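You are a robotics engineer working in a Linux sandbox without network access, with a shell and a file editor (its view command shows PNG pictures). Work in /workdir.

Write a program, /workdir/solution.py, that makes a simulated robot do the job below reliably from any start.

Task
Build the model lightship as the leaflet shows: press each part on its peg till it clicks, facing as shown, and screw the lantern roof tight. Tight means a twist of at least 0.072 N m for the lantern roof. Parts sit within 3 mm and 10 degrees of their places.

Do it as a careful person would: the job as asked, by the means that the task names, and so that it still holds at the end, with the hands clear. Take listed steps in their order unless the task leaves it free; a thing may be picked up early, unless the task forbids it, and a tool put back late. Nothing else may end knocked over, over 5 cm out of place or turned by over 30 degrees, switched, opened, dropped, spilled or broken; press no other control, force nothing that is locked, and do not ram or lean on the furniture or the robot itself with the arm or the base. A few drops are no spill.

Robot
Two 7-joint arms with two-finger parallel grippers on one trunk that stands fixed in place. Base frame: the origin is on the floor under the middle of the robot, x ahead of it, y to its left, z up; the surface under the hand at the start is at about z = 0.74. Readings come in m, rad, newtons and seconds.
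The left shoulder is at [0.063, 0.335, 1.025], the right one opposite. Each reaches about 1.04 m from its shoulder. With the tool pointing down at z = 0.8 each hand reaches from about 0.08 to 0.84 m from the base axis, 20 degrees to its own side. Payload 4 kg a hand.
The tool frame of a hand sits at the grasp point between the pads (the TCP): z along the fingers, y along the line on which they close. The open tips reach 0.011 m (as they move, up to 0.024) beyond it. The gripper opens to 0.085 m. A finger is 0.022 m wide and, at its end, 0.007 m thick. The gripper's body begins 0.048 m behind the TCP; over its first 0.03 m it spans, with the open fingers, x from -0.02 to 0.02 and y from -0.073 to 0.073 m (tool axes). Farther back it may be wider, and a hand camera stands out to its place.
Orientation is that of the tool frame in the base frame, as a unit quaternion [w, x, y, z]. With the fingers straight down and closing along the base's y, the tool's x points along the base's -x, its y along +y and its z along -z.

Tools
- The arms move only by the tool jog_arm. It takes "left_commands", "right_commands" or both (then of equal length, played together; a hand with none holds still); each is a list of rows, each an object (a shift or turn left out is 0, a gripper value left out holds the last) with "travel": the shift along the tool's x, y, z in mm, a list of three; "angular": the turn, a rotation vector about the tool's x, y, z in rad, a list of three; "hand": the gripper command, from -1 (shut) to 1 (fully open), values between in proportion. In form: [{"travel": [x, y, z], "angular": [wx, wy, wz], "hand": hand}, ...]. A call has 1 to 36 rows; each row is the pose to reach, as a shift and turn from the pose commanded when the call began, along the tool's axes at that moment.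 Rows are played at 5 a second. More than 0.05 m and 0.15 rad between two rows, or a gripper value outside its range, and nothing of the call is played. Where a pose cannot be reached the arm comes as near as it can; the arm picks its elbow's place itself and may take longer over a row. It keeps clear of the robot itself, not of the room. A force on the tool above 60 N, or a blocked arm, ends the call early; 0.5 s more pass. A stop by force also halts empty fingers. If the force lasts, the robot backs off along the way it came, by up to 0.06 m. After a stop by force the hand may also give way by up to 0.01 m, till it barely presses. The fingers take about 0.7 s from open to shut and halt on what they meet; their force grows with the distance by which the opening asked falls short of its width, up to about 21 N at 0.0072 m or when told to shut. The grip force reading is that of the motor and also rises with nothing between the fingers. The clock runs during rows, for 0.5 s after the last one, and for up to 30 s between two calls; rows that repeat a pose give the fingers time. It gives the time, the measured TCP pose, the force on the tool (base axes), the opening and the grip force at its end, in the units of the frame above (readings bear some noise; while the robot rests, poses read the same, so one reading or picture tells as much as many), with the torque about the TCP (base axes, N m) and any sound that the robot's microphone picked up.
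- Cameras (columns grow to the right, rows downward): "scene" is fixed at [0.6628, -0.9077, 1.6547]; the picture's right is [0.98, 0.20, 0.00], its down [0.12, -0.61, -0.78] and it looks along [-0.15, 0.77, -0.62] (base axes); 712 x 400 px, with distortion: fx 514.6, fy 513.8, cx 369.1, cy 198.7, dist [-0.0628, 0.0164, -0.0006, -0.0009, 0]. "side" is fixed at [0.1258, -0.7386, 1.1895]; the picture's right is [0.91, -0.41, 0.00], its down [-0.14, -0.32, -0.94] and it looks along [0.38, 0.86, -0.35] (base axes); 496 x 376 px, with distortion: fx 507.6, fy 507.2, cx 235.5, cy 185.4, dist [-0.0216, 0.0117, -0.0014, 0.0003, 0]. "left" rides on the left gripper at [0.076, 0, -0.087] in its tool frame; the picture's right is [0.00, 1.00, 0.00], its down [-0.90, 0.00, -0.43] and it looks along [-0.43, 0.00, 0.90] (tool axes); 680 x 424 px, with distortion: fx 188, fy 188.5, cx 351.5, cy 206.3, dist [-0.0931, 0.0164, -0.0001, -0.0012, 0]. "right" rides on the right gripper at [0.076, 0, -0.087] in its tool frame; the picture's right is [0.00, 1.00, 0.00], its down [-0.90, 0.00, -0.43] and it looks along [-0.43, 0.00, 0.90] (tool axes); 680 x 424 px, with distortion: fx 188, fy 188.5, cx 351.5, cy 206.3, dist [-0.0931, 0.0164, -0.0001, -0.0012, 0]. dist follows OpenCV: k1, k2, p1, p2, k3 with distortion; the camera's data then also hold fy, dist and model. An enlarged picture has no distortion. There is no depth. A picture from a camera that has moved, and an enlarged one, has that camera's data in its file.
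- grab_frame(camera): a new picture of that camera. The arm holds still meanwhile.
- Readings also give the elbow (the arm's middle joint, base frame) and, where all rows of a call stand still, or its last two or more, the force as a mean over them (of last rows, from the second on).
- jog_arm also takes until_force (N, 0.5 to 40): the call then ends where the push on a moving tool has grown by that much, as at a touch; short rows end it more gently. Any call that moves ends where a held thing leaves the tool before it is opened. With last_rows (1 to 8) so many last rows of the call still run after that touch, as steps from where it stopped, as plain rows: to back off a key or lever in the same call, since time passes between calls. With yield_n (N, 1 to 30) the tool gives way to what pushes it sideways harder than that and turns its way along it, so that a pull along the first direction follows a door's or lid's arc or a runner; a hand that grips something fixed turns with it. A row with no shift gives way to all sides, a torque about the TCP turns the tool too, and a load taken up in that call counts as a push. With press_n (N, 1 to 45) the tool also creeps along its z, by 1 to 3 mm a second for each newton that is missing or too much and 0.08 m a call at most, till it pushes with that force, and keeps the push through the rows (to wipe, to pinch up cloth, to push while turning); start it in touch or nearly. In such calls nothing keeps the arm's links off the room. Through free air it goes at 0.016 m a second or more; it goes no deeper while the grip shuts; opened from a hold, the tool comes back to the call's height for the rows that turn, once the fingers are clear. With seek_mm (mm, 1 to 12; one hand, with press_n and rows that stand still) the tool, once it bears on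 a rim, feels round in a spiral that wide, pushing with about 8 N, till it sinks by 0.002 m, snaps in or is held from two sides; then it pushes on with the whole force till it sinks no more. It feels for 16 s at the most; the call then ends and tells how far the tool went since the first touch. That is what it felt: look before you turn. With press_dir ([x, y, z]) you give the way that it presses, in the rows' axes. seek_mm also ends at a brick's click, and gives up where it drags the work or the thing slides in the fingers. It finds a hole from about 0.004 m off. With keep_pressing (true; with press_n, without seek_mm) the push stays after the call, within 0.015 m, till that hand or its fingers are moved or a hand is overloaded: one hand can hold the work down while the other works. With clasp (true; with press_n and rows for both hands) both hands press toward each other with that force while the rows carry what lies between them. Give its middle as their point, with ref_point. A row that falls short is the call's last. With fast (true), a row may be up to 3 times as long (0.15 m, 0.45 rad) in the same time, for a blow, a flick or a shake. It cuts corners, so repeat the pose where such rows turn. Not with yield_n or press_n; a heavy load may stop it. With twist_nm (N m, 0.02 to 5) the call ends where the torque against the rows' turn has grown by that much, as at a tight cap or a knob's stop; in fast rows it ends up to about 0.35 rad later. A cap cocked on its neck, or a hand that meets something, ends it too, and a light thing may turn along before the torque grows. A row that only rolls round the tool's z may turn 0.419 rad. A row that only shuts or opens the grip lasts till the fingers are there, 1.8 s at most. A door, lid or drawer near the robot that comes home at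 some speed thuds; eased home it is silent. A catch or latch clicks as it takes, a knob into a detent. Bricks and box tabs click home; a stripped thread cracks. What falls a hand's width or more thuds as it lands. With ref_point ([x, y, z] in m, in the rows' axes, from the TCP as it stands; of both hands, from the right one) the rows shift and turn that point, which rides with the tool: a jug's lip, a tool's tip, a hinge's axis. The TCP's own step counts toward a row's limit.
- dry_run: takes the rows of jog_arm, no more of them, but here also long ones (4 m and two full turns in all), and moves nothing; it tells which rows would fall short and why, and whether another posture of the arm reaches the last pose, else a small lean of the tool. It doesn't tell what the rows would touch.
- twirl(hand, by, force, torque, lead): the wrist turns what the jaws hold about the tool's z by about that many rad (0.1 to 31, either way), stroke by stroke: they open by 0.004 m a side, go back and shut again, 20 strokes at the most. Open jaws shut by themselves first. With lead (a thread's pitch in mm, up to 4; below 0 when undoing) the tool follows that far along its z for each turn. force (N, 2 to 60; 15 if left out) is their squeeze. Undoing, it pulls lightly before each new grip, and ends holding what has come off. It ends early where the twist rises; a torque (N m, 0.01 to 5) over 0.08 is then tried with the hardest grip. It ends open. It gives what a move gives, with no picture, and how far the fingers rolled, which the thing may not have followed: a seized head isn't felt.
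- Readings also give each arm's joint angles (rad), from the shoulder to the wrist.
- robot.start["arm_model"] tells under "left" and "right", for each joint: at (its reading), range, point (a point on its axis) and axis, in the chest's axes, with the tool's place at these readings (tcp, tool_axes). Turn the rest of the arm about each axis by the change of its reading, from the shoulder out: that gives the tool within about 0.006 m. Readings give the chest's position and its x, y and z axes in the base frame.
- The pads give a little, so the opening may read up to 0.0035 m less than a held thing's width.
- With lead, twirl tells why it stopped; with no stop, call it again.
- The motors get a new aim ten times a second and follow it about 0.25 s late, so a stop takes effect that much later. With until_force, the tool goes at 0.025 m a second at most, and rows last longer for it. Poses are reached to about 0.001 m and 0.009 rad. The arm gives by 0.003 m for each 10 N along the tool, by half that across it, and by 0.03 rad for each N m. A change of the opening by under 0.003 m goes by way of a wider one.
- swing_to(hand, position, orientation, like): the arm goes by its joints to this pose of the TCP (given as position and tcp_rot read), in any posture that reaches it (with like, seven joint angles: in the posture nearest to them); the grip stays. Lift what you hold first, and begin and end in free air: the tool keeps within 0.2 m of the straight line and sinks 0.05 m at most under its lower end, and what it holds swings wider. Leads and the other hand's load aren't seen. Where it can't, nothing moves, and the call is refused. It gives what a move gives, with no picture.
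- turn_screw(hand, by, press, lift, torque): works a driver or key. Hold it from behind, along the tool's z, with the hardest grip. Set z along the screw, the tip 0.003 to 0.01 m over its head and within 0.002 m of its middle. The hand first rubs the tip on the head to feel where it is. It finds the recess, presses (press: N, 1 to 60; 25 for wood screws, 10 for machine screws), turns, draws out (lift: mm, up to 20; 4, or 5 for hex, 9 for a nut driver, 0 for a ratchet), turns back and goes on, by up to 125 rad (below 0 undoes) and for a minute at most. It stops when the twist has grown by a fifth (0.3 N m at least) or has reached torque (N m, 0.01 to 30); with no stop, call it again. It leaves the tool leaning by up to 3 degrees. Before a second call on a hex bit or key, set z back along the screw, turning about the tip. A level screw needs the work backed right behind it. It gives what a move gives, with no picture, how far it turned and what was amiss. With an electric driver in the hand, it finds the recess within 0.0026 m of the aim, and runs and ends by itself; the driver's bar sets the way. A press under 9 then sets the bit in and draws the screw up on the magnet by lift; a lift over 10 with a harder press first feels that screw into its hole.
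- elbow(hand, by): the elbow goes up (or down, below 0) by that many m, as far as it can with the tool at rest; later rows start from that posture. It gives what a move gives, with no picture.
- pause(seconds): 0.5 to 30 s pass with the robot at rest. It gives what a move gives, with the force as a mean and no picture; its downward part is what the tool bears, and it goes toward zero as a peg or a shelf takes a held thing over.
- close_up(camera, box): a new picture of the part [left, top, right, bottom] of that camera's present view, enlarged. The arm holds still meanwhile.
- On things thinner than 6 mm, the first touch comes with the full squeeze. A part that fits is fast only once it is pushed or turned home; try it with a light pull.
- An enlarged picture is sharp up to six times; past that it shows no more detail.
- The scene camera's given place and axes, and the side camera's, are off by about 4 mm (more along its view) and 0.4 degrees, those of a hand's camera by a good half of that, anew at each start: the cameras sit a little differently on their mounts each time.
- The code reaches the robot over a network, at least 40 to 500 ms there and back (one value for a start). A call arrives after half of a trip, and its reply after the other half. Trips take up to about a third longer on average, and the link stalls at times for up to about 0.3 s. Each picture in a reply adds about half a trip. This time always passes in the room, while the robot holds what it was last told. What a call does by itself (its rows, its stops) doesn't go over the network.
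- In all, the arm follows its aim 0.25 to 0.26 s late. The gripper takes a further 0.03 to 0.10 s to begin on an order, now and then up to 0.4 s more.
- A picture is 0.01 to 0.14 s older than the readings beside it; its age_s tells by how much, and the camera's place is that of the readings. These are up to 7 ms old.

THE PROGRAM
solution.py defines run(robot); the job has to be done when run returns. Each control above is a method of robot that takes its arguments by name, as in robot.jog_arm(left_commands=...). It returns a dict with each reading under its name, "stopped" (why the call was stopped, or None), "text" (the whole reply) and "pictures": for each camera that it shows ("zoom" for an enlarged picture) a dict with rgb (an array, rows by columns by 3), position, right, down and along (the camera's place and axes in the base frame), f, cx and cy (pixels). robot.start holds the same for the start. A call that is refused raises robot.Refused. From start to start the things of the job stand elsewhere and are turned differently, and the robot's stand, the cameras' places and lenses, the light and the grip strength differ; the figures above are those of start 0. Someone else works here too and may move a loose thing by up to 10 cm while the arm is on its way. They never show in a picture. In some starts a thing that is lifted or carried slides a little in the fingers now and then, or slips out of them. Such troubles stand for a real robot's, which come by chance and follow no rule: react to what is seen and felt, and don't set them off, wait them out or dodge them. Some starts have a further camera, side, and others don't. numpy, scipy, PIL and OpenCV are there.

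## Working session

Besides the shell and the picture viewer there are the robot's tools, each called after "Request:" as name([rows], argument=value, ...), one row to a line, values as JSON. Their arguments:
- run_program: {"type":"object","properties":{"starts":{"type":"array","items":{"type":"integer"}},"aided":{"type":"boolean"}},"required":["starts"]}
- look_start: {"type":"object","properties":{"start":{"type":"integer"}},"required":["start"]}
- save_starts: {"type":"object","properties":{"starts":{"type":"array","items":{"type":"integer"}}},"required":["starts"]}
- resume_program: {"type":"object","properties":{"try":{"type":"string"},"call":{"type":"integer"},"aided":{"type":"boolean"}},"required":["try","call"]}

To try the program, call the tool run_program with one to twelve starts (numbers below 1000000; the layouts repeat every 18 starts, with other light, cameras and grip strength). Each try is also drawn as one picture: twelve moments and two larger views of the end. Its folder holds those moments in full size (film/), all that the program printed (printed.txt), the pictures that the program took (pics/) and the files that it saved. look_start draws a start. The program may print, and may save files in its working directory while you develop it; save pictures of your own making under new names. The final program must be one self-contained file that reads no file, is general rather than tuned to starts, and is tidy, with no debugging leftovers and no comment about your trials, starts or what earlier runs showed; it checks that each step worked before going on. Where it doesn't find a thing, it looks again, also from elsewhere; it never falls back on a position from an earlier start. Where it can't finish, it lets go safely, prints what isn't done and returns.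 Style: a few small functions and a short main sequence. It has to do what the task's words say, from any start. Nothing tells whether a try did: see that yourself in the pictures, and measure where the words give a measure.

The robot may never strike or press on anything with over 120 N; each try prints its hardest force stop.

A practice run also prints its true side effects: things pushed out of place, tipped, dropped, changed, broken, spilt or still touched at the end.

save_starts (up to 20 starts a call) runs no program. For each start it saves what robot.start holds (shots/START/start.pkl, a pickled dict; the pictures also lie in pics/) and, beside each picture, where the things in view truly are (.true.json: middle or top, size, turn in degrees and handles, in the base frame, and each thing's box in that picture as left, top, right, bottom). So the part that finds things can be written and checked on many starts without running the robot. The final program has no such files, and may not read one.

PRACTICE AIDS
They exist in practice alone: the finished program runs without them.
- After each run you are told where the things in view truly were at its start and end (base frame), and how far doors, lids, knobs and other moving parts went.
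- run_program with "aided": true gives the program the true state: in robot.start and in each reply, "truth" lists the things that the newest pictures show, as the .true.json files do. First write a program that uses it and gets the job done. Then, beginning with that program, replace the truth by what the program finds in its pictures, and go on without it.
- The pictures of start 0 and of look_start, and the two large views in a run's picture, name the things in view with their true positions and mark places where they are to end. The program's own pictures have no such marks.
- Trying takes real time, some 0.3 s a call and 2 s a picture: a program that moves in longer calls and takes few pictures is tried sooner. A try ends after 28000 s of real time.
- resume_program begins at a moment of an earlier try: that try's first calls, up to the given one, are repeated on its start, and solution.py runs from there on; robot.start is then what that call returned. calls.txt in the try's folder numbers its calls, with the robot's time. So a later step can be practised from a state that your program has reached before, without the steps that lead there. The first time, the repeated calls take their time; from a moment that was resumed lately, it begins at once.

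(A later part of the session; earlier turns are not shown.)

```bash
cd /workdir && ls && wc -l src/*.py && cat src/a_geom.py src/b_models.py
```

```text
ba.py
dev.py
exp1.py
exp2.py
fake.py
fithull.py
fithull2.py
fitparts.py
lay.py
lib0.py
mont.py
pfit.py
pics
runfake.py
runs
short.sh
shots
solution.py
src
start0
tmp
v
  161 src/a_geom.py
  126 src/b_models.py
  160 src/c_fit.py
  102 src/d_hand.py
   34 src/e_scene.py
   83 src/f_plan.py
  666 total
from dataclasses import dataclass
from functools import lru_cache
from itertools import product
from operator import attrgetter, itemgetter

import cv2
import numpy as np
from scipy.spatial import ConvexHull
from scipy.spatial.transform import Rotation

MM = 0.001
TABLE = 0.74


# ---------------------------------------------------------------- poses

def pose(position=(0, 0, 0), turn=(0, 0, 0)):
    """A 4x4 pose from a position and a rotation vector or matrix."""
    T = np.eye(4)
    T[:3, :3] = turn if np.ndim(turn) == 2 else Rotation.from_rotvec(turn).as_matrix()
    T[:3, 3] = position
    return T


def upright(position, yaw=0.0):
    return pose(position, (0, 0, yaw))


def apply(T, points):
    return np.asarray(points) @ T[:3, :3].T + T[:3, 3]


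def inverse(T):
    return pose(-T[:3, :3].T @ T[:3, 3], T[:3, :3].T)


def rotvec(T):
    return Rotation.from_matrix(T[:3, :3]).as_rotvec()


def yaw_of(T):
    return np.arctan2(T[1, 0], T[0, 0])


def lean_of(T):
    return np.arccos(np.clip(T[2, 2], -1, 1))


def wrap(angle, period=2 * np.pi):
    return (angle + period / 2) % period - period / 2


def nudged(T, step):
    """T shifted by step[:3] and turned about its own origin by step[3:] (base axes)."""
    return pose(T[:3, 3] + step[:3], pose(turn=step[3:])[:3, :3] @ T[:3, :3])


# ---------------------------------------------------------------- shapes (sizes in mm)

def lathe(colour, *profile, at=(0, 0, 0), axis="z", sides=32):
    """A convex solid of revolution from (radius, height) pairs."""
    a = np.arange(sides) * 2 * np.pi / sides
    points = np.vstack([np.c_[r * np.cos(a), r * np.sin(a), np.full(sides, h)] for r, h in profile])
    return colour, np.roll(points, {"z": 0, "x": 1, "y": 2}[axis], axis=1) + at


def block(colour, length, width, low, high, at=(0, 0), corner=0.0, bevel=0.0):
    """A box with rounded upright corners and a bevelled top."""
    a = np.concatenate([np.linspace(0, np.pi / 2, 5) + k * np.pi / 2 for k in range(4)])
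    signs = np.repeat([[1, 1], [-1, 1], [-1, -1], [1, -1]], 5, axis=0)
    rings = [np.c_[signs * (np.array([length, width]) / 2 - corner - inset) + corner * np.c_[np.cos(a), np.sin(a)] + at,
                   np.full(20, z)] for inset, z in ((0, low), (0, high - bevel), (bevel, high))]
    return colour, np.vstack(rings)


def slab(colour, *layers):
    """A convex solid through (half outline, height) layers, mirrored about its long axis."""
    return colour, np.array([(x, side * y, z) for outline, z in layers for x, y in outline for side in (1, -1)], float)


def shifted(solids, offset):
    return [(colour, points + offset) for colour, points in solids]


def thinned(rows, most):
    return rows if len(rows) <= most else rows[np.linspace(0, len(rows) - 1, most).astype(int)]


class Shape:
    """Coloured convex solids, with points on their edges and faces to compare with pictures."""

    def __init__(self, *solids):
        hulls = [ConvexHull(points * MM) for _, points in solids]
        skins = [self.skin_points(hull) for hull in hulls]
        self.solids = solids
        self.edges, self.skin = np.vstack([self.edge_points(hull) for hull in hulls]), np.vstack(skins)
        self.colours = np.repeat([colour for colour, _ in solids], [len(skin) for skin in skins])
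        self.opaque = [(np.unique(hull.equations.round(7), axis=0), hull.min_bound, hull.max_bound)
                       for hull, (colour, _) in zip(hulls, solids) if colour != "glass"]
        corners = np.vstack([hull.points for hull in hulls])
        self.corners = corners[ConvexHull(corners).vertices]
        self.low, self.high = corners.min(0), corners.max(0)
        self.middle, self.radius = (self.low + self.high) / 2, np.linalg.norm(self.high - self.low) / 2

    @staticmethod
    def edge_points(hull):
        """Rows of point, direction, the normals of the two faces that meet there, and a lot number."""
        face, corner = np.nonzero(hull.neighbors > np.arange(len(hull.neighbors))[:, None])
        normals = np.c_[hull.equations[face, :3], hull.equations[hull.neighbors[face, corner], :3]]
        a, b = (hull.points[hull.simplices[face, (corner + k) % 3]] for k in (1, 2))
        length = np.linalg.norm(b - a, axis=1)
        counts = np.ceil(length / MM).astype(int) * (np.sum(normals[:, :3] * normals[:, 3:], axis=1) < 0.9999)
        i = np.repeat(np.arange(len(counts)), counts)
        share = (np.arange(len(i)) - (counts.cumsum() - counts)[i] + 0.5) / counts[i]
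        lots = np.arange(len(i)) * 0.618 % 1 * MM * counts[i] / length[i]
        return np.c_[a[i] + (b - a)[i] * share[:, None], (b - a)[i] / length[i, None], normals[i], lots]

    @staticmethod
    def skin_points(hull):
        """Rows of point and normal, spread evenly over the faces."""
        corners = hull.points[hull.simplices]
        areas = np.linalg.norm(np.cross(corners[:, 1] - corners[:, 0], corners[:, 2] - corners[:, 0]), axis=1).cumsum()
        count = int(np.clip(areas[-1] / 2 / (2 * MM) ** 2, 8, 6000))
        faces = np.searchsorted(areas, (np.arange(count) + 0.5) / count * areas[-1])
        shares = np.random.default_rng(0).dirichlet([1, 1, 1], count)
        return np.c_[np.einsum("nk,nkj->nj", shares, corners[faces]), hull.equations[faces, :3]]

    def hides(self, points, eye, grow=-0.2 * MM):
        """Which points lie in or behind this shape as seen from the eye (all in its own frame)."""
        hidden = np.zeros(len(points), bool)
        sight = eye - points + 1e-9
        for planes, low, high in self.opaque:
            ends = (low - MM - points) / sight, (high + MM - points) / sight
            near = np.flatnonzero(~hidden & (np.maximum(np.minimum(*ends).max(1), 0) < np.maximum(*ends).min(1)))
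            rate = sight[near] @ planes[:, :3].T + 1e-12
            way = (grow - points[near] @ planes[:, :3].T - planes[:, 3]) / rate
            hidden[near] = np.where(rate < 0, way, 0).max(1).clip(0) < np.where(rate > 0, way, 1).min(1).clip(None, 1)
        return hidden

    def gap(self, points):
        """How near the points (in its own frame) come to this shape; below zero inside it."""
        gaps = [(points @ planes[:, :3].T + planes[:, 3]).max(1).min(initial=1.0) for planes, _, _ in self.opaque]
        return min(gaps)

    def outline(self, eye):
        """Points and directions on the outline and the sharp edges that face the eye."""
        e = self.edges
        sight = eye - e[:, :3]
        front = [np.einsum("ij,ij->i", sight, e[:, k:k + 3]) > 0 for k in (6, 9)]
        sharp = np.einsum("ij,ij->i", e[:, 6:9], e[:, 9:12]) < 0.6
        e = e[(front[0] != front[1]) | (front[0] & sharp)]
        sight = eye - e[:, :3]
        return e[np.linalg.norm(np.cross(sight, e[:, 3:6]), axis=1) > e[:, 12] * np.linalg.norm(sight, axis=1), :6]

    def faces(self, eye, most):
        """Points on the faces that the eye sees, and their colours."""
        sight = eye - self.skin[:, :3]
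        facing = np.einsum("ij,ij->i", sight, self.skin[:, 3:]) / np.linalg.norm(sight, axis=1)
        chosen = thinned(np.flatnonzero(facing > 0.1 + 0.8 * (np.arange(len(facing)) * 0.618 % 1)), 3 * most)
        chosen = thinned(chosen[~self.hides(self.skin[chosen, :3], eye, -0.05 * MM)], most)
        return self.skin[chosen, :3], self.colours[chosen]


# ---------------------------------------------------------------- the kit and the gripper (sizes in mm)

def round_peg(radius, low, high, x, y=0):
    return lathe("grey", (radius, low), (radius, high - 0.8), (radius - 0.7, high), at=(x, y, 0), sides=16)


def flat_peg(length, width, low, high, x, y=0):
    return block("grey", length, width, low, high, at=(x, y), bevel=0.7)


def cowl(colour, *profile):
    return lathe(colour, *profile, axis="x", at=(0, 0, 25.55))


SHEER = np.c_[[-188.7, -183.7, -170.6, -150, -110, -50, 20, 70, 110, 145, 172, 189],
              [6.05, 17, 29.1, 37.1, 41.5, 42.9, 43, 39.9, 32.8, 23.2, 11.5, 2]]
DECK = np.c_[[-186.7, -182, -169.5, -149.5, -109.9, -50, 19.9, 69.8, 109.6, 144.3, 171.1, 187],
             [5.6, 15.8, 27.4, 35.1, 39.5, 40.9, 41, 37.9, 30.8, 21.3, 9.7, 0.9]]
HULL = Shape(
    block("black", 420.3, 134.4, 0, 10.5, corner=24.6, bevel=1.5), block("sea", 412.7, 126.3, 10, 13.8, corner=22),
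    slab("red", (SHEER * [0.94, 0.84], 11), (SHEER, 49.9)), slab("wood", (DECK, 48), (DECK, 50)),
    round_peg(2.93, 50, 61.7, -168.7), round_peg(2.93, 50, 61.7, 111.2), round_peg(5.5, 50, 60.8, 24.5),
    round_peg(2.8, 13.8, 21.2, 170.7, -44.6), flat_peg(30, 9.8, 50, 57.8, -56), flat_peg(4.6, 9.3, 50, 56.7, 146.8),
    *[flat_peg(13.4, 4, 50, 55.3, -128.6, side * 19.9) for side in (1, -1)],
    *[flat_peg(4.4, 4.4, 50, 57.2, 71.8, side * 20.2) for side in (1, -1)])
RACK = Shape(block("wood", 90, 26, 0, 6))
BOAT = np.array([(end * x, y) for end in (1, -1) for x, y in ((22.4, 1.3), (19.1, 4.2), (12.3, 6.6), (4.5, 7.8))])


@dataclass(frozen=True, eq=False)
class Kind:
    """A kind of part: its shape, the turn after which it looks alike (0 if round), and how to hold it.

    A grip is the direction in which the fingers close, the width there and the grip's middle along it.
    The finger tips go as low as the first of the heights that is free.
    """
    name: str
    shape: Shape
    period: float
    grips: tuple
    heights: tuple


WINDLASS = Kind("windlass", Shape(
    block("black", 16, 24, 0, 10.4, corner=3),
    lathe("black", (5, -2.6), (6, -1.6), (6, 1.6), (5, 2.6), axis="y", at=(0, 0, 14.1)),
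    lathe("black", (3.1, -11), (3.1, 11), axis="y", at=(0, 0, 14.1)),
    *[lathe("black", (1.2, end * 5.6), (5, end * 12), axis="y", at=(0, 0, 14.1)) for end in (1, -1)]),
    np.pi, ((0, 16, 0), (90, 24, 0)), (3,))
DECKHOUSE = Kind("deckhouse", Shape(
    block("white", 84, 40, 0, 21, corner=3), block("sage", 83.6, 39.6, 20, 22, corner=3),
    flat_peg(4.4, 4.4, 21, 28.3, -29.3), round_peg(3.75, 21, 29.7, -4), flat_peg(8, 10.5, 21, 29.3, 25)),
    2 * np.pi, ((90, 40, 0),), (4,))
VENTILATOR = Kind("ventilator", Shape(
    lathe("white", (6.5, 0), (6.5, 21.7)), cowl("white", (3, -6.45), (5.45, -3), (6.2, 1.4), (5.2, 6.1)),
    cowl("white", (4.4, -4.3), (8, 7.1))),
    2 * np.pi, ((0, 13.6, 0.3), (90, 16, 0)), (11,))
LIFEBOAT = Kind("lifeboat", Shape(
    slab("orange", (BOAT * [0.76, 0.8], 0), (BOAT, 12.5), (BOAT * [0.82, 0.3], 15))),
    np.pi, ((90, 15.6, 0),), (3,))
HORN = Kind("fog horn", Shape(
    lathe("blue", (6.5, 0), (6.5, 21.2)), cowl("blue", (3, 6.5), (5.5, 3), (6, -6.1), (5, -11)),
    cowl("blue", (3.1, -0.2), (8.9, -12))),
    2 * np.pi, ((0, 18.5, -2.75), (90, 17.8, 0)), (11,))
FUNNEL = Kind("funnel", Shape(
    lathe("yellow", (9.5, 0), (9.5, 42)), lathe("black", (9.52, 33.5), (9.52, 41.7)),
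    lathe("black", (8, 41), (8, 42.1))),
    0, ((0, 19, 0),), (16, 24))
WHEELHOUSE = Kind("wheelhouse", Shape(
    block("brown", 23, 31, 0, 21, corner=2), block("white", 26, 34, 20, 22, corner=1)),
    np.pi, ((90, 34, 0), (0, 26, 0)), (4,))
TOWER = Kind("light tower", Shape(
    lathe("red", (15.3, 0), (10.3, 69)), lathe("white", (13.35, 28), (11.97, 47)),
    lathe("grey", (4.85, 68), (4.85, 76)), lathe("grey", (1.95, 75), (1.95, 107))),
    0, ((0, 24.5, 0),), (40, 52))
GALLERY = Kind("railed gallery", Shape(
    lathe("black", (23, 0), (23, 12))),
    0, ((0, 46, 0),), (2,))
LENS = Kind("beacon lens", Shape(
    lathe("yellow", (6, 0), (7.9, 4), (7.9, 15), (6, 19)), lathe("black", (2.3, 18), (2.3, 19.1))),
    0, ((0, 15.6, 0),), (9,))
SLEEVE = Kind("lantern sleeve", Shape(
    lathe("glass", (12.4, 0), (12.4, 26)), lathe("glass", (11, 25.9), (11, 26))),
    0, ((0, 25, 0),), (14,))
ROOF = Kind("lantern roof", Shape(
    lathe("red", (14.8, 0), (14.8, 9.1), (4, 19.2)), lathe("red", (4, 18), (2.9, 24))),
    0, ((0, 29.6, 0),), (2,))
BUOY = Kind("buoy", Shape(
    lathe("green", (9, 0), (9, 10.7), (3, 27.6)), lathe("green", (2.9, 26), (2.9, 31.7))),
    0, ((0, 18, 0),), (3,))
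MAST = Kind("mast", Shape(
    lathe("tan", (7, 0), (7, 17.6)), lathe("tan", (3.2, 17), (1.85, 107.7)), lathe("white", (6, 77.6), (6, 83.7))),
    0, ((0, 12, 0),), (66,))

# The leaflet's steps: a part, where its foot ends in the hull's frame, and how far the peg stands out there.
STEPS = [
    (WINDLASS, (146.8, 0, 50), 6.7), (DECKHOUSE, (-56, 0, 50), 7.8),
    (VENTILATOR, (71.8, 20.2, 50), 7.2), (VENTILATOR, (71.8, -20.2, 50), 7.2),
    (LIFEBOAT, (-128.6, 19.9, 50), 5.3), (LIFEBOAT, (-128.6, -19.9, 50), 5.3),
    (HORN, (-85.3, 0, 72), 6.3), (FUNNEL, (-60, 0, 72), 7.7), (WHEELHOUSE, (-31, 0, 72), 7.3),
    (TOWER, (24.5, 0, 50), 10.8), (GALLERY, (24.5, 0, 119), 38), (LENS, (24.5, 0, 126), 31),
    (SLEEVE, (24.5, 0, 122), 35), (ROOF, (24.5, 0, 146), 11),
    (BUOY, (170.7, -44.6, 13.8), 7.4), (MAST, (-168.7, 0, 50), 11.7), (MAST, (111.2, 0, 50), 11.7)]


def tip_of(opening):
    """How far the finger tips reach beyond the TCP at this opening."""
    return np.sqrt(0.0571 ** 2 - (opening / 2 - 0.0049) ** 2) - 0.032


@lru_cache(maxsize=None)
def fingers(opening_mm):
    """The fingers with their links, in the tool's frame."""
    w, tip = opening_mm / 2, tip_of(opening_mm * MM) / MM
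    pad = (w, tip), (w + 8, tip), (w + 8, tip - 38), (w, tip - 38)
    knuckle = (w + 5, tip - 17), (w + 14, tip - 24), (w + 32, tip - 47), (w + 32, tip - 57), (w + 2, tip - 50)
    links = (w + 2, tip - 42), (w + 14, tip - 40), (w + 32, tip - 50), (70, -90), (25, -90), (7, -77)
    return Shape(*[("black", np.array([(x, side * y, z) for x in (half, -half) for y, z in outline]))
                   for half, outline in ((11, pad), (13.5, knuckle), (19.5, links)) for side in (1, -1)])


WRIST = Shape(block("black", 62, 76, -150, -63, corner=15), lathe("white", (47, -360), (47, -125), sides=12),
              block("black", 38, 34, -125, -80, at=(82, 0)), block("black", 125, 40, -135, -108, at=(2, 0)),
              block("black", 30, 40, -135, -82, at=(-47, 0)), block("white", 60, 96, -170, -128, at=(56, 0)))
```

```bash
cd /workdir && cat src/c_fit.py src/d_hand.py
```

```text
# ---------------------------------------------------------------- fitting shapes to pictures

class View:
    """An enlarged (undistorted) picture and the pose of the camera that took it."""

    def __init__(self, picture, mount=np.eye(4)):
        u, _, vt = np.linalg.svd(np.array([picture["right"], picture["down"], picture["along"]], float).T)
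        self.given = pose(picture["position"], u @ vt)
        self.camera = self.given @ mount
        self.f, self.centre = picture["f"], np.array([picture["cx"], picture["cy"]])
        self.rgb = np.asarray(picture["rgb"])
        self.size = np.array(self.rgb.shape[1::-1])
        tone = np.sqrt(cv2.GaussianBlur(self.rgb.astype(np.float32), (0, 0), 0.9) / 255)
        self.tone = cv2.transform(tone, np.array([[0.33, 0.34, 0.33], [1.0, -1.0, 0], [0.4, 0.4, -0.8]]))

    @property
    def eye(self):
        return self.camera[:3, 3]

    def pixels(self, points):
        q = apply(inverse(self.camera), points)
        return q[..., :2] / np.maximum(q[..., 2:], 1e-4) * self.f + self.centre

    def on_plane(self, pixels, z):
        q = (np.asarray(pixels, float) - self.centre) / self.f
        ray = np.concatenate([q, np.ones_like(q[..., :1])], -1) @ self.camera[:3, :3].T
        return self.eye + ray * ((z - self.eye[2]) / ray[..., 2:])

    def scale(self, point):
        """Pixels to a metre at that point."""
        return self.f / max(apply(inverse(self.camera), point)[2], 0.01)

    def shows(self, pixels, margin=2):
        return ((pixels > margin) & (pixels < self.size - 1 - margin)).all(-1)


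def sample(image, pixels):
    pixels = pixels.astype(np.float32)
    return cv2.remap(image, pixels[..., 0], pixels[..., 1], cv2.INTER_LINEAR, borderMode=cv2.BORDER_REPLICATE)


def seen_edges(view, shape, T, covers=(), most=500):
    """The shape's edge points and their directions (in its own frame) that the view shows."""
    eye = apply(inverse(T), view.eye)
    edges = shape.outline(eye)
    edges = thinned(edges[view.shows(view.pixels(apply(T, edges[:, :3])))], 3 * most)
    edges = edges[~shape.hides(edges[:, :3], eye)]
    for cover, place in covers:
        local = inverse(place) @ T
        edges = edges[~cover.hides(apply(local, edges[:, :3]), apply(local, eye), 0.5 * MM)]
    return thinned(edges, most)


def drawn(view, edges, T):
    """Those edge points in the base frame, as pixels, and their normals in the picture."""
    points = apply(T, edges[:, :3])
    pixels = view.pixels(points)
    ahead = view.pixels(apply(T, edges[:, :3] + MM * edges[:, 3:])) - pixels
    return points, pixels, ahead[:, ::-1] * [1, -1] / np.linalg.norm(ahead, axis=1, keepdims=True)


def edge_offsets(view, pixels, normals, reach):
    """How far along each normal the picture's nearest clear edge lies, and how clear it is (0 to 1)."""
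    steps = np.arange(-np.ceil(reach) - 2, np.ceil(reach) + 3)
    along = normals[:, None, ::-1] * [1, -1]
    lines = pixels[:, None] + steps[:, None] * normals[:, None]
    tone = sum(sample(view.tone, lines + k * along) for k in (-1.2, 0, 1.2)) / 3
    slope = np.linalg.norm(tone[:, 2:] - tone[:, :-2], axis=2) / 2
    before, here, after = slope[:, :-2], slope[:, 1:-1], slope[:, 2:]
    merit = here / (here + 0.03) * (here >= np.maximum(before, after)) * np.exp(-(steps[2:-2] / reach) ** 2)
    best = np.arange(len(pixels)), merit.argmax(1)
    bend = np.minimum(before[best] - 2 * here[best] + after[best], -1e-9)
    offsets = steps[2:-2][best[1]] + np.clip((before[best] - after[best]) / (2 * bend), -0.5, 0.5)
    return offsets, (merit[best] > 0) * here[best] ** 2 / (here[best] ** 2 + 0.008 ** 2)


def evidence(view, edges, T, reach):
    """Normal equations for the shift and turn that would lay the edges on the picture's, and each edge's weight."""
    if not len(edges):
        return np.zeros((6, 6)), np.zeros(6), np.zeros(0)
    points, pixels, normals = drawn(view, edges, T)
    scale = view.scale(points.mean(0))
    reach = max(reach * scale, 2.0)
    offsets, clear = edge_offsets(view, pixels, normals, reach)
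    weights = clear / (1 + (offsets / (0.45 * reach)) ** 2) ** 2
    q = apply(inverse(view.camera), points)
    pushes = np.c_[normals, -np.sum(normals * q[:, :2] / q[:, 2:], axis=1)] * view.f / q[:, 2:] @ view.camera[:3, :3].T
    J = np.c_[pushes, np.cross(points - T[:3, 3], pushes)]
    noise = max(0.4 * MM * scale, 1.0)
    return J.T * weights @ J / noise ** 2, J.T @ (weights * offsets) / noise ** 2, weights


def difference(T, start):
    return np.r_[T[:3, 3] - start[:3, 3], rotvec(T @ inverse(start))]


def leeway(shift, turn, axes=np.eye(3)):
    """How firmly a pose is known, from its likely shifts (mm) and turns (rad) along those axes."""
    both = np.kron(np.eye(2), axes)
    return both @ np.diag(np.r_[np.multiply(shift, MM), turn] ** -2.0) @ both.T


def standing(turn=0.5):
    return leeway((10, 10, 0.02), (1e-4, 1e-4, turn))


def fit(views, shape, T, firmness, covers=(), reach=1.5 * MM):
    """Move a shape onto the edges in the views."""
    start = T
    for spans in np.geomspace(reach, 0.25 * MM, 9).reshape(3, 3):
        seen = [seen_edges(view, shape, T, covers) for view in views]
        for span in spans:
            H, g = firmness, firmness @ difference(start, T)
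            for view, edges in zip(views, seen):
                more = evidence(view, edges, T, span)
                H, g = H + more[0], g + more[1]
            T = nudged(T, np.linalg.solve(H, g))
    return T


def support(view, shape, T, covers=()):
    """The share of the shape's edges that the view bears out."""
    weights = evidence(view, seen_edges(view, shape, T, covers), T, 0.3 * MM)[2]
    return weights.sum() / max(len(weights), 30)


def sweep(view, shape, T, radius, covers=(), res=0.0005):
    mid=apply(T,shape.middle); k=min(1,1/(res*view.scale(mid)))
    tone=cv2.GaussianBlur(cv2.resize(view.tone,None,fx=k,fy=k,interpolation=cv2.INTER_AREA),(0,0),0.6)
    gx,gy=cv2.Sobel(tone,-1,1,0,scale=1/8),cv2.Sobel(tone,-1,0,1,scale=1/8)
    xx,yy,xy=(gx*gx).sum(2),(gy*gy).sum(2),(gx*gy).sum(2)
    F=cv2.GaussianBlur(np.dstack([xx-yy,2*xy])/(xx+yy+0.015**2)[...,None],(0,0),0.8)
    R=int(radius*view.scale(mid)*k)+1; F=np.pad(F,((R+1,R+1),(R+1,R+1),(0,0)))
    _,px,n=drawn(view,seen_edges(view,shape,T,covers,300),T); S=np.zeros((2*R+1,2*R+1))
    for (u,v),(a,b) in zip(np.round((px+.5)*k-.5).astype(int),n):
        S=S+F[v+1:v+2*R+2,u+1:u+2*R+2]@np.array([a*a-b*b,2*a*b],'f4')
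    v,u=np.unravel_index(S.argmax(),S.shape)
    new=view.on_plane(view.pixels(mid)+(np.array([u,v])-R)/k,mid[2])
    return nudged(T,np.r_[new-mid,0,0,0])


def calibrate(views, T):
    """The hull's pose and the error of the camera's mount that together explain the views."""
    firmness = np.diag(np.r_[np.diag(leeway((50, 50, 0.3), (1e-4, 1e-4, 0.5))), np.diag(leeway((4,) * 3, (0.005,) * 3))])
    start, mount = T, np.eye(4)
    for radius in (12 * MM, 2 * MM, MM):
        H, g = firmness, firmness @ np.r_[difference(start, T), difference(np.eye(4), mount)]
        for view in views:
            own = fit([view], HULL, sweep(view, HULL, T, radius), leeway((5, 5, 5), (0.005, 0.005, 0.02)), reach=2 * MM)
            firm, push, _ = evidence(view, seen_edges(view, HULL, own), own, 0.3 * MM)
            axes = view.camera[:3, :3]
            effect = np.c_[np.eye(6), -np.block([[axes, np.cross(axes.T, T[:3, 3] - view.eye).T], [0 * axes, axes]])]
            H, g = H + effect.T @ firm @ effect, g + effect.T @ (firm @ difference(own, T) + push)
        step = np.linalg.solve(H, g)
        T, mount = nudged(T, step[:6]), mount @ pose(step[6:9], step[9:])
        for view in views:
            view.camera = view.given @ mount
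    return T, mount


# ---------------------------------------------------------------- moving a hand

UPPER_ARM, FOREARM, WRIST_TO_TCP, FULL_OPENING = 0.421, 0.314, 0.309, 0.085


def pointing(heading, tilt=0.0):
    """The tool pointing down with its camera toward the heading, the fingers tilted that way."""
    return Rotation.from_euler("ZXY", [heading, np.pi, tilt]).as_matrix()


def raised(T, by):
    return pose(T[:3, 3] + [0, 0, by], T[:3, :3])


class Hand:
    """One arm with its gripper and camera."""

    def __init__(self, robot, side):
        self.robot, self.side = robot, side
        self.shoulder = np.array(robot.start["chest position"]) + robot.start["arm_model"][side]["point"][1]
        self.note(robot.start)
        self.lens = robot.start["pictures"][side]
        self.camera = inverse(self.tool) @ View(self.lens).camera
        self.mount = np.eye(4)

    def note(self, reply):
        w, x, y, z = reply[self.side + "_tcp_rot"]
        self.tool = pose(reply[self.side + "_position"], Rotation.from_quat([x, y, z, w]).as_matrix())
        self.opening, self.reply = reply[self.side + "_opening"], reply
        return reply

    def fingers(self):
        return fingers(round(self.opening / MM)), self.tool

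    def bearing(self, tool):
        """The direction from the shoulder to the wrist, and the wrist's offset from the shoulder."""
        arm = apply(tool, [0, 0, -WRIST_TO_TCP]) - self.shoulder
        return np.arctan2(arm[1], arm[0]), arm

    def strain(self, tool):
        """How near the arm, with its elbow up, is to a limit in this pose: 1 and more is out of reach."""
        bearing, arm = self.bearing(tool)
        span = np.linalg.norm(arm)
        bend = np.arccos(np.clip((FOREARM ** 2 + span ** 2 - UPPER_ARM ** 2) / (2 * FOREARM * span), -1, 1))
        forearm = Rotation.from_euler("ZY", [bearing, bend - np.arcsin(arm[2] / span)]).as_matrix()
        x, y, z = (forearm.T @ tool[:3, :3]).T
        flex, twist = np.arccos(z[0]), np.arctan2(z[1], -z[2])
        roll = np.arctan2(y[0], x[0])
        return max(abs(span - 0.495) / 0.232, abs(flex - 1.05) / 0.92, abs(twist) / 1.3, abs(roll) / 2.75)

    def between(self, a, b, step=45 * MM):
        """Poses along the straight way from a to b; the wrist rolls the way round that it can."""
        ends = []
        for T in (a, b):
            axis = np.cross([0, 0, -1], T[:3, 2])
            lean = axis / np.sinc(np.arccos(np.clip(-T[2, 2], -1, 1)) / np.pi)
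            bearing = self.bearing(T)[0]
            ends.append(np.r_[T[:3, 3], lean, bearing + wrap(yaw_of(pose(turn=-lean) @ T) - bearing)])
        change = ends[1] - ends[0]
        count = int(max(np.linalg.norm(change[:3]) / step, np.linalg.norm(change[3:]) / 0.14)) + 1
        return [pose(p[:3], p[3:6]) @ pose(turn=pointing(p[6])) for p in np.linspace(*ends, count + 1)[1:]]

    def play(self, poses, opening=None, **options):
        """Go through the poses, a row each; returns why the arm stopped early, or None."""
        grip = {} if opening is None else {"hand": float(np.clip(2 * opening / FULL_OPENING - 1, -1, 1))}
        for first in range(0, len(poses), 21):
            steps = [inverse(self.tool) @ T for T in poses[first:first + 21]]
            rows = [{"travel": (T[:3, 3] / MM).tolist(), "angular": rotvec(T).tolist(), **grip} for T in steps]
            if self.note(self.robot.jog_arm(**{self.side + "_commands": rows}, **options))["stopped"]:
                return self.reply["stopped"]
        return None

    def move(self, *targets, opening=None, step=45 * MM, **options):
        poses = []
        for a, b in zip((self.tool, *targets), targets):
            poses += self.between(a, b, step) + [b]
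        return self.play(poses, opening, **options)

    def settle(self, target, within=0.3 * MM, point=(0, 0, 0)):
        """Correct the pose until that point of the tool stands where it should."""
        for _ in range(4):
            if np.linalg.norm(apply(self.tool, point) - apply(target, point)) < within:
                break
            self.move(target)

    def grip(self, opening):
        self.play([self.tool], opening)

    def look(self, points):
        """An enlarged picture that takes in the points."""
        lens = self.lens
        q = apply(inverse(self.tool @ self.camera @ self.mount), points)
        q = (q[:, :2] / q[:, 2:].clip(0.02)).clip(-1.6, 1.6)
        r2 = (q ** 2).sum(1, keepdims=True)
        pixels = q * (1 + lens["dist"][0] * r2 + lens["dist"][1] * r2 ** 2) * lens["f"] + [lens["cx"], lens["cy"]]
        size = np.array(lens["rgb"].shape[1::-1])
        half = size * np.clip((np.ptp(pixels, axis=0) / size).max(), 1 / 6, 0.9) / 2
        middle = ((pixels.min(0) + pixels.max(0)) / 2).clip(half, size - 1 - half)
        box = np.r_[middle - half, middle + half].round().astype(int).tolist()
        return View(self.robot.close_up(camera=self.side, box=box)["pictures"]["zoom"], self.mount)
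```

```bash
cd /workdir && cat src/e_scene.py src/f_plan.py exp1.py
```

```text
# ---------------------------------------------------------------- what stands where

@dataclass(eq=False)
class Thing:
    shape: Shape
    pose: np.ndarray
    kind: Kind = None

    def box(self, margin):
        """The corners of a box round it."""
        corners = np.stack(np.meshgrid(*zip(self.shape.low - margin, self.shape.high + margin)), -1).reshape(-1, 3)
        return apply(self.pose, corners)


class Scene:
    """The ship as built so far, the loose parts, and all else that is in the way."""

    def __init__(self, hull):
        self.ship, self.parts = Thing(HULL, hull), []
        self.clutter, self.wall = np.zeros((0, 3)), 1.0

    def obstacles(self, but=None):
        things = [thing for thing in [self.ship] + self.parts if thing is not but]
        points = np.vstack([self.clutter] + [apply(thing.pose, thing.shape.skin[:, :3]) for thing in things])
        return points[np.unique((points / (3 * MM)).round() @ [1e6, 1e3, 1], return_index=True)[1]]

    def covers(self, but=None):
        return [(thing.shape, thing.pose) for thing in [self.ship] + self.parts if thing is not but]

    def build(self, part, place):
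        self.parts.remove(part)
        self.ship.shape = Shape(*self.ship.shape.solids, *shifted(part.shape.solids, place))


# ---------------------------------------------------------------- choosing grips and ways

SAFE_HEIGHT = TABLE + 0.125


@dataclass(eq=False)
class Grasp:
    """A way to hold a part: the tool's pose in the part's frame."""
    hand: Hand
    tool: np.ndarray
    width: float
    opening: float
    cost: float


def grasps(kind, hands, tilts):
    for hand, (rank, (closing, width, middle)), side, height, tilt, spare in product(
            hands, enumerate(kind.grips), (90, -90) if kind.period else (90,), kind.heights, tilts, (14, 7)):
        turn = pointing(np.radians(closing + side), tilt)
        tip = turn @ [8 * np.sin(tilt), 0, 5] + middle * upright((0, 0, 0), np.radians(closing))[:3, 0]
        tip[2] = height + 11 * abs(np.sin(tilt))
        cost = 3 * rank + 12 * abs(tilt) + 0.1 * (height - kind.heights[0]) + 0.2 * (14 - spare)
        yield Grasp(hand, pose(tip * MM - turn[:, 2] * tip_of(width * MM), turn), width * MM, (width + spare) * MM, cost)


def alike(kind, T):
    """The poses in which the part stands just as it does at T."""
    return [T @ pose(turn=(0, 0, yaw)) for yaw in np.arange(0, 6.28, kind.period or np.pi / 12)]


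def room(tool, opening, points):
    """How far the hand, in this pose, keeps from the points."""
    local = apply(inverse(tool), points)
    local = local[(np.abs(local[:, :2]) < 0.13).all(1) & (local[:, 2] < 0.05)]
    return min(fingers(round(opening / MM)).gap(local), WRIST.gap(local))


def best_stance(grasp, poses, points, rise):
    """Of the part's poses, the one at which this grasp is easiest, and its cost."""
    strains = [max(grasp.hand.strain(raised(T @ grasp.tool, z)) for z in (0, rise)) for T in poses]
    points = points[(points[:, 2] > poses[0][2, 3] + MM) & (np.abs(points[:, :2] - poses[0][:2, 3]) < 0.35).all(1)]
    best = np.inf, None
    for i in np.argsort(strains):
        tool = poses[i] @ grasp.tool
        cost = 3 * strains[i] ** 8 + 0.3 * abs(wrap(yaw_of(tool) - grasp.hand.bearing(tool)[0]))
        if strains[i] < 1 and cost < best[0]:
            gap = min(room(raised(tool, z), grasp.opening, points) for z in (0, 15 * MM, 40 * MM))
            cost += max(0, 9 - gap / MM) ** 2 * 0.2 if gap > MM else np.inf
            best = min(best, (cost, poses[i]), key=itemgetter(0))
    return best


def plan_move(hands, kind, start, goals, points):
    """The cheapest grasp for taking a part from its start to one of the goals: cost, grasp, start and goal."""
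    best = np.inf, None, None, None
    for grasp in sorted(grasps(kind, hands, np.radians(range(-40, 41, 8))), key=attrgetter("cost")):
        if grasp.cost >= best[0]:
            break
        pick = best_stance(grasp, alike(kind, start), points, 0.07)
        if grasp.cost + pick[0] < best[0]:
            place = best_stance(grasp, goals, points, 0.05)
            best = min(best, (grasp.cost + pick[0] + place[0], grasp, pick[1], place[1]), key=itemgetter(0))
    return best


def travel(hand, target, points, load=np.zeros((0, 3)), opening=None):
    """Go to the target over everything that is in the way, with the load (points in the tool's frame)."""
    body = np.vstack([fingers(round(hand.opening / MM)).corners, load])
    heading = hand.bearing(target)[0]
    inside = pose([0.42, (hand.tool[1, 3] + target[1, 3]) / 2, 0], pointing(heading))
    for stops, height in product(([], [inside]), SAFE_HEIGHT + np.arange(0, 0.15, 0.02)):
        way = [raised(T, max(0, height - apply(T, body)[:, 2].min())) for T in [hand.tool, *stops, target]]
        poses = [T for a, b in zip(way, way[1:]) for T in hand.between(a, b, 20 * MM)]
        tall = points[points[:, 2] > height - 12 * MM]
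        if all(hand.strain(T) < 1.03 and room(T, hand.opening, tall) > 8 * MM
               and not (np.linalg.norm(tall[:, None] - thinned(apply(T, body), 40), axis=2) < 14 * MM).any()
               for T in poses[:-1]):
            break
    else:
        print("no clear way")
    return hand.move(*way, target, opening=opening)

import pickle, time, traceback
LOG=[]
def keep(tag,hand,view,**kw):
    LOG.append(dict(tag=tag,side=hand.side,pic=dict(rgb=view.rgb,position=view.given[:3,3],right=view.given[:3,0],down=view.given[:3,1],along=view.given[:3,2],f=view.f,cx=view.centre[0],cy=view.centre[1]),mount=hand.mount,tool=hand.tool,opening=hand.opening,t=hand.reply['t'],truth=hand.reply.get('truth'),**kw))
    return view
def mm(x): return np.round(np.asarray(x)*1e3,1).tolist()
def park(hand):
    s=1 if hand.side=='left' else -1
    return pose([0.41,0.33 if s>0 else -0.40,1.08],pointing(0))
NAMES={'ship funnel':'funnel'}
def run(robot):
    t0=time.time()
    try: main(robot)
    except Exception: print(traceback.format_exc())
    pickle.dump(LOG,open('log.pkl','wb')); print('real',time.time()-t0)
def main(robot):
    kinds={k.name:k for k,_,_ in STEPS}
    truth=robot.start['truth']
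    hands=[Hand(robot,'left'),Hand(robot,'right')]
    scene=Scene(upright([*truth[0]['centre'][:2],TABLE],np.radians(truth[0]['yaw'])))
    for t in truth[1:]+[dict(name='buoy',centre=[0.4098,-0.1968],yaw=0,foot_top_z=[.74]),dict(name='mast',centre=[0.555,-0.19],yaw=0,foot_top_z=[.746])]:
        k=kinds[NAMES.get(t['name'],t['name'])]
        scene.parts.append(Thing(k.shape,upright([*t['centre'][:2],t['foot_top_z'][0]],np.radians(t['yaw'])),k))
    u,w=np.meshgrid(np.linspace(0,1,60),np.linspace(0,1,40))
    scene.clutter=np.r_[np.stack([.687-.032*u+.15*w,.355-.427*u-.01*w,.74+.265*w],-1).reshape(-1,3),np.stack([.2+.7*u,.53+0*u,.74+.4*w],-1).reshape(-1,3),np.stack([.57+.08*u,-.285+0*u,.74+.07*w],-1).reshape(-1,3)]
    for h in hands[::-1]:
        s=1 if h.side=='left' else -1
        h.note(robot.swing_to(hand=h.side,position=park(h)[:3,3].tolist(),orientation=[0,1,0,0],like=[0.4 if s>0 else 0.1,0.2,0.4 if s>0 else 0,1.6,0,1.35,0]))
        print(h.reply[h.side+'_joint angles'],h.reply[h.side+'_elbow'])
    for h in hands:
        views=[]; s=1 if h.side=='left' else -1
        for x,hd in ((-140,0),(-140,1.4),(-100,-1.4),(-20,0),(60,0),(130,0),(150,-1.2*s)):
            P=apply(scene.ship.pose,np.array([x*s,0,50])*MM)
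            T=pose(P+[0,0,.10]-pointing(hd)@[.05,0,0],pointing(hd))
            if h.strain(T)>1: print('skip',x,hd); continue
            travel(h,T,scene.obstacles())
            views.append(keep('cal',h,h.look(P+np.array([[.06,.06,0],[-.06,.06,0],[.06,-.06,0],[-.06,-.06,0]])@pose(turn=(0,0,hd))[:3,:3].T)))
        scene.ship.pose,h.mount=calibrate(views,scene.ship.pose)
        print(h.side,mm(scene.ship.pose[:3,3]),np.degrees(yaw_of(scene.ship.pose)),mm(h.mount[:3,3]),mm(rotvec(h.mount)),h.reply['t'])
        travel(h,park(h),scene.obstacles())
    active=None
    for n,(kind,place,peg) in enumerate(STEPS):
        seat=scene.ship.pose@pose(np.array(place)*MM)
        t1=time.time()
        plans=[(plan_move(hands,kind,p.pose,alike(kind,seat),scene.obstacles(p)),p) for p in scene.parts if p.kind is kind]
        (cost,g,start,goal),part=min(plans,key=lambda x:x[0][0])
        if g is None: print('==',kind.name,'no plan'); continue
        h=g.hand; spin=inverse(seat)@goal
        print('==',n,kind.name,h.side,'cost',round(cost,1),'tilt',round(np.degrees(np.pi-lean_of(g.tool))),'w',mm(g.width),mm(g.opening),'head',round(np.degrees(yaw_of(start@g.tool))),round(np.degrees(yaw_of(goal@g.tool))),'plan s',round(time.time()-t1,1),'t',h.reply['t'])
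        if active is not None and active is not h: travel(active,park(active),scene.obstacles())
        active=h; part.pose=start; pts=scene.obstacles(part)
        travel(h,raised(start@g.tool,0.05+max(0,kind.shape.high[2]-kind.heights[0]*MM-.03)),scene.obstacles(),opening=g.opening)
        v=keep('pre',h,h.look(part.box(12*MM)),kind=kind.name,pose=part.pose)
        cov=[h.fingers()]
        part.pose=fit([v],kind.shape,sweep(v,kind.shape,part.pose,4*MM,cov),standing(0.3 if kind.period else 1e-4),cov)
        LOG[-1]['fit']=part.pose
        print(' seen',mm(part.pose[:3,3]-start[:3,3]),round(np.degrees(wrap(yaw_of(part.pose)-yaw_of(start))),1),'sup',round(support(v,kind.shape,part.pose,cov),2),'open',mm(h.opening),'elbow',h.reply[h.side+'_elbow'])
        T=part.pose@g.tool
        h.move(raised(T,0.02),T,step=15*MM); e=difference(T,h.tool); h.settle(T)
        print(' arrive',mm(e),'->',mm(difference(T,h.tool)[:3]),h.reply[h.side+'_wrist_force'])
        h.grip(0)
        print(' grip',mm(h.opening),h.reply[h.side+'_finger_force'],h.reply[h.side+'_wrist_force'],mm(difference(T,h.tool)[:3]))
        v=keep('grip',h,h.look(part.box(4*MM)),kind=kind.name,pose=part.pose); cov=[h.fingers()]
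        p2=fit([v],kind.shape,part.pose,standing(0.1 if kind.period else 1e-4),cov); LOG[-1]['fit']=p2
        print(' in grip',mm((inverse(h.tool)@p2)[:3,3]),'planned',mm(inverse(g.tool)[:3,3]),round(np.degrees(wrap(yaw_of(p2)-yaw_of(part.pose))),1),'sup',round(support(v,kind.shape,p2,cov),2))
        held=inverse(h.tool)@p2
        h.move(raised(h.tool,0.02),step=10*MM)
        hover=raised(goal,(peg+25)*MM)@inverse(held)
        travel(h,hover,pts,apply(held,kind.shape.corners))
        part.pose=h.tool@held
        v=keep('hover',h,h.look(np.vstack([part.box(4*MM),Thing(kind.shape,goal).box(15*MM)[::2]])),kind=kind.name,pose=part.pose,ship=scene.ship.pose,n=n); cov=[h.fingers()]
        p3=fit([v],kind.shape,part.pose,leeway((1,.3,.05),(.005,.005,.03 if kind.period else 1e-4),h.tool[:3,:3]),cov)
        ship=fit([v],scene.ship.shape,scene.ship.pose,leeway((2,2,.05),(1e-4,1e-4,.002)),cov+[(kind.shape,p3)])
        LOG[-1].update(fit=p3,shipfit=ship)
        print(' hover part',mm(h.tool[:3,:3].T@(p3[:3,3]-part.pose[:3,3])),round(np.degrees(wrap(yaw_of(p3)-yaw_of(part.pose))),1),'sup',round(support(v,kind.shape,p3,cov),2),'seat',mm(apply(ship,np.array(place)*MM)-goal[:3,3]),'sup',round(support(v,scene.ship.shape,ship,cov+[(kind.shape,p3)]),2),'open',mm(h.opening))
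        held=inverse(h.tool)@p3; scene.ship.pose=ship
        goal=ship@pose(np.array(place)*MM)@spin
        T=raised(goal,(peg+2)*MM)@inverse(held)
        h.move(T,step=15*MM); e=difference(T,h.tool); h.settle(T,0.25*MM,held[:3,3])
        def rel(): return mm((h.tool@held)[:3,3]-goal[:3,3])
        def say(w): print(' ',w,'rel',rel(),'F',h.reply[h.side+'_wrist_force'],'M',h.reply[h.side+'_moment'],'open',mm(h.opening),'t',h.reply['t'],'stopped:',h.reply['stopped'],'|',{k:v for k,v in h.reply.items() if not k.startswith(('left','right','chest')) and k not in('t','text','stopped','truth','pictures')})
        print(' arrive',mm(e)); say('above')
        h.move(raised(T,-(peg+5)*MM),step=2*MM,until_force=3); say('touch')
        if n==0: print(h.reply['text'])
        down=(h.tool[:3,:3].T@[0,0,-1]).tolist()
        if kind is ROOF:
            h.play([h.tool]*5,press_n=4); say('press')
            keep('on',h,h.look(Thing(kind.shape,goal).box(10*MM)),kind=kind.name,pose=h.tool@held)
            for k in range(4):
                h.note(robot.twirl(hand=h.side,by=2*np.pi,force=15,torque=0.1,lead=1.5)); say('twirl'); print(h.reply['text'][:300])
                keep('twirl',h,h.look(Thing(kind.shape,goal).box(10*MM)),kind=kind.name,pose=h.tool@held)
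                if h.reply['stopped']: break
        else:
            h.play([h.tool]*3,press_n=15,seek_mm=3,press_dir=down); say('seek')
            if n==0: print(h.reply['text'])
            h.play([h.tool]*6,press_n=25,press_dir=down); say('press')
            keep('on',h,h.look(Thing(kind.shape,goal).box(10*MM)),kind=kind.name,pose=h.tool@held)
            h.move(raised(h.tool,3*MM),step=MM,until_force=4); say('pull')
        h.grip(g.width+8*MM)
        h.move(raised(h.tool,0.05+max(0,kind.shape.high[2]-kind.heights[0]*MM-.03)),step=15*MM)
        v=keep('after',h,h.look(Thing(kind.shape,goal).box(12*MM)),kind=kind.name,pose=goal)
        p4=fit([v],kind.shape,goal,leeway((2,2,.05),(1e-4,1e-4,.2 if kind.period else 1e-4)),[h.fingers()]); LOG[-1]['fit']=p4
        print(' after',mm(p4[:3,3]-goal[:3,3]),round(support(v,kind.shape,p4,[h.fingers()]),2))
        scene.build(part,place)
        pickle.dump(LOG,open('log.pkl','wb'))
    travel(active,park(active),scene.obstacles())
```

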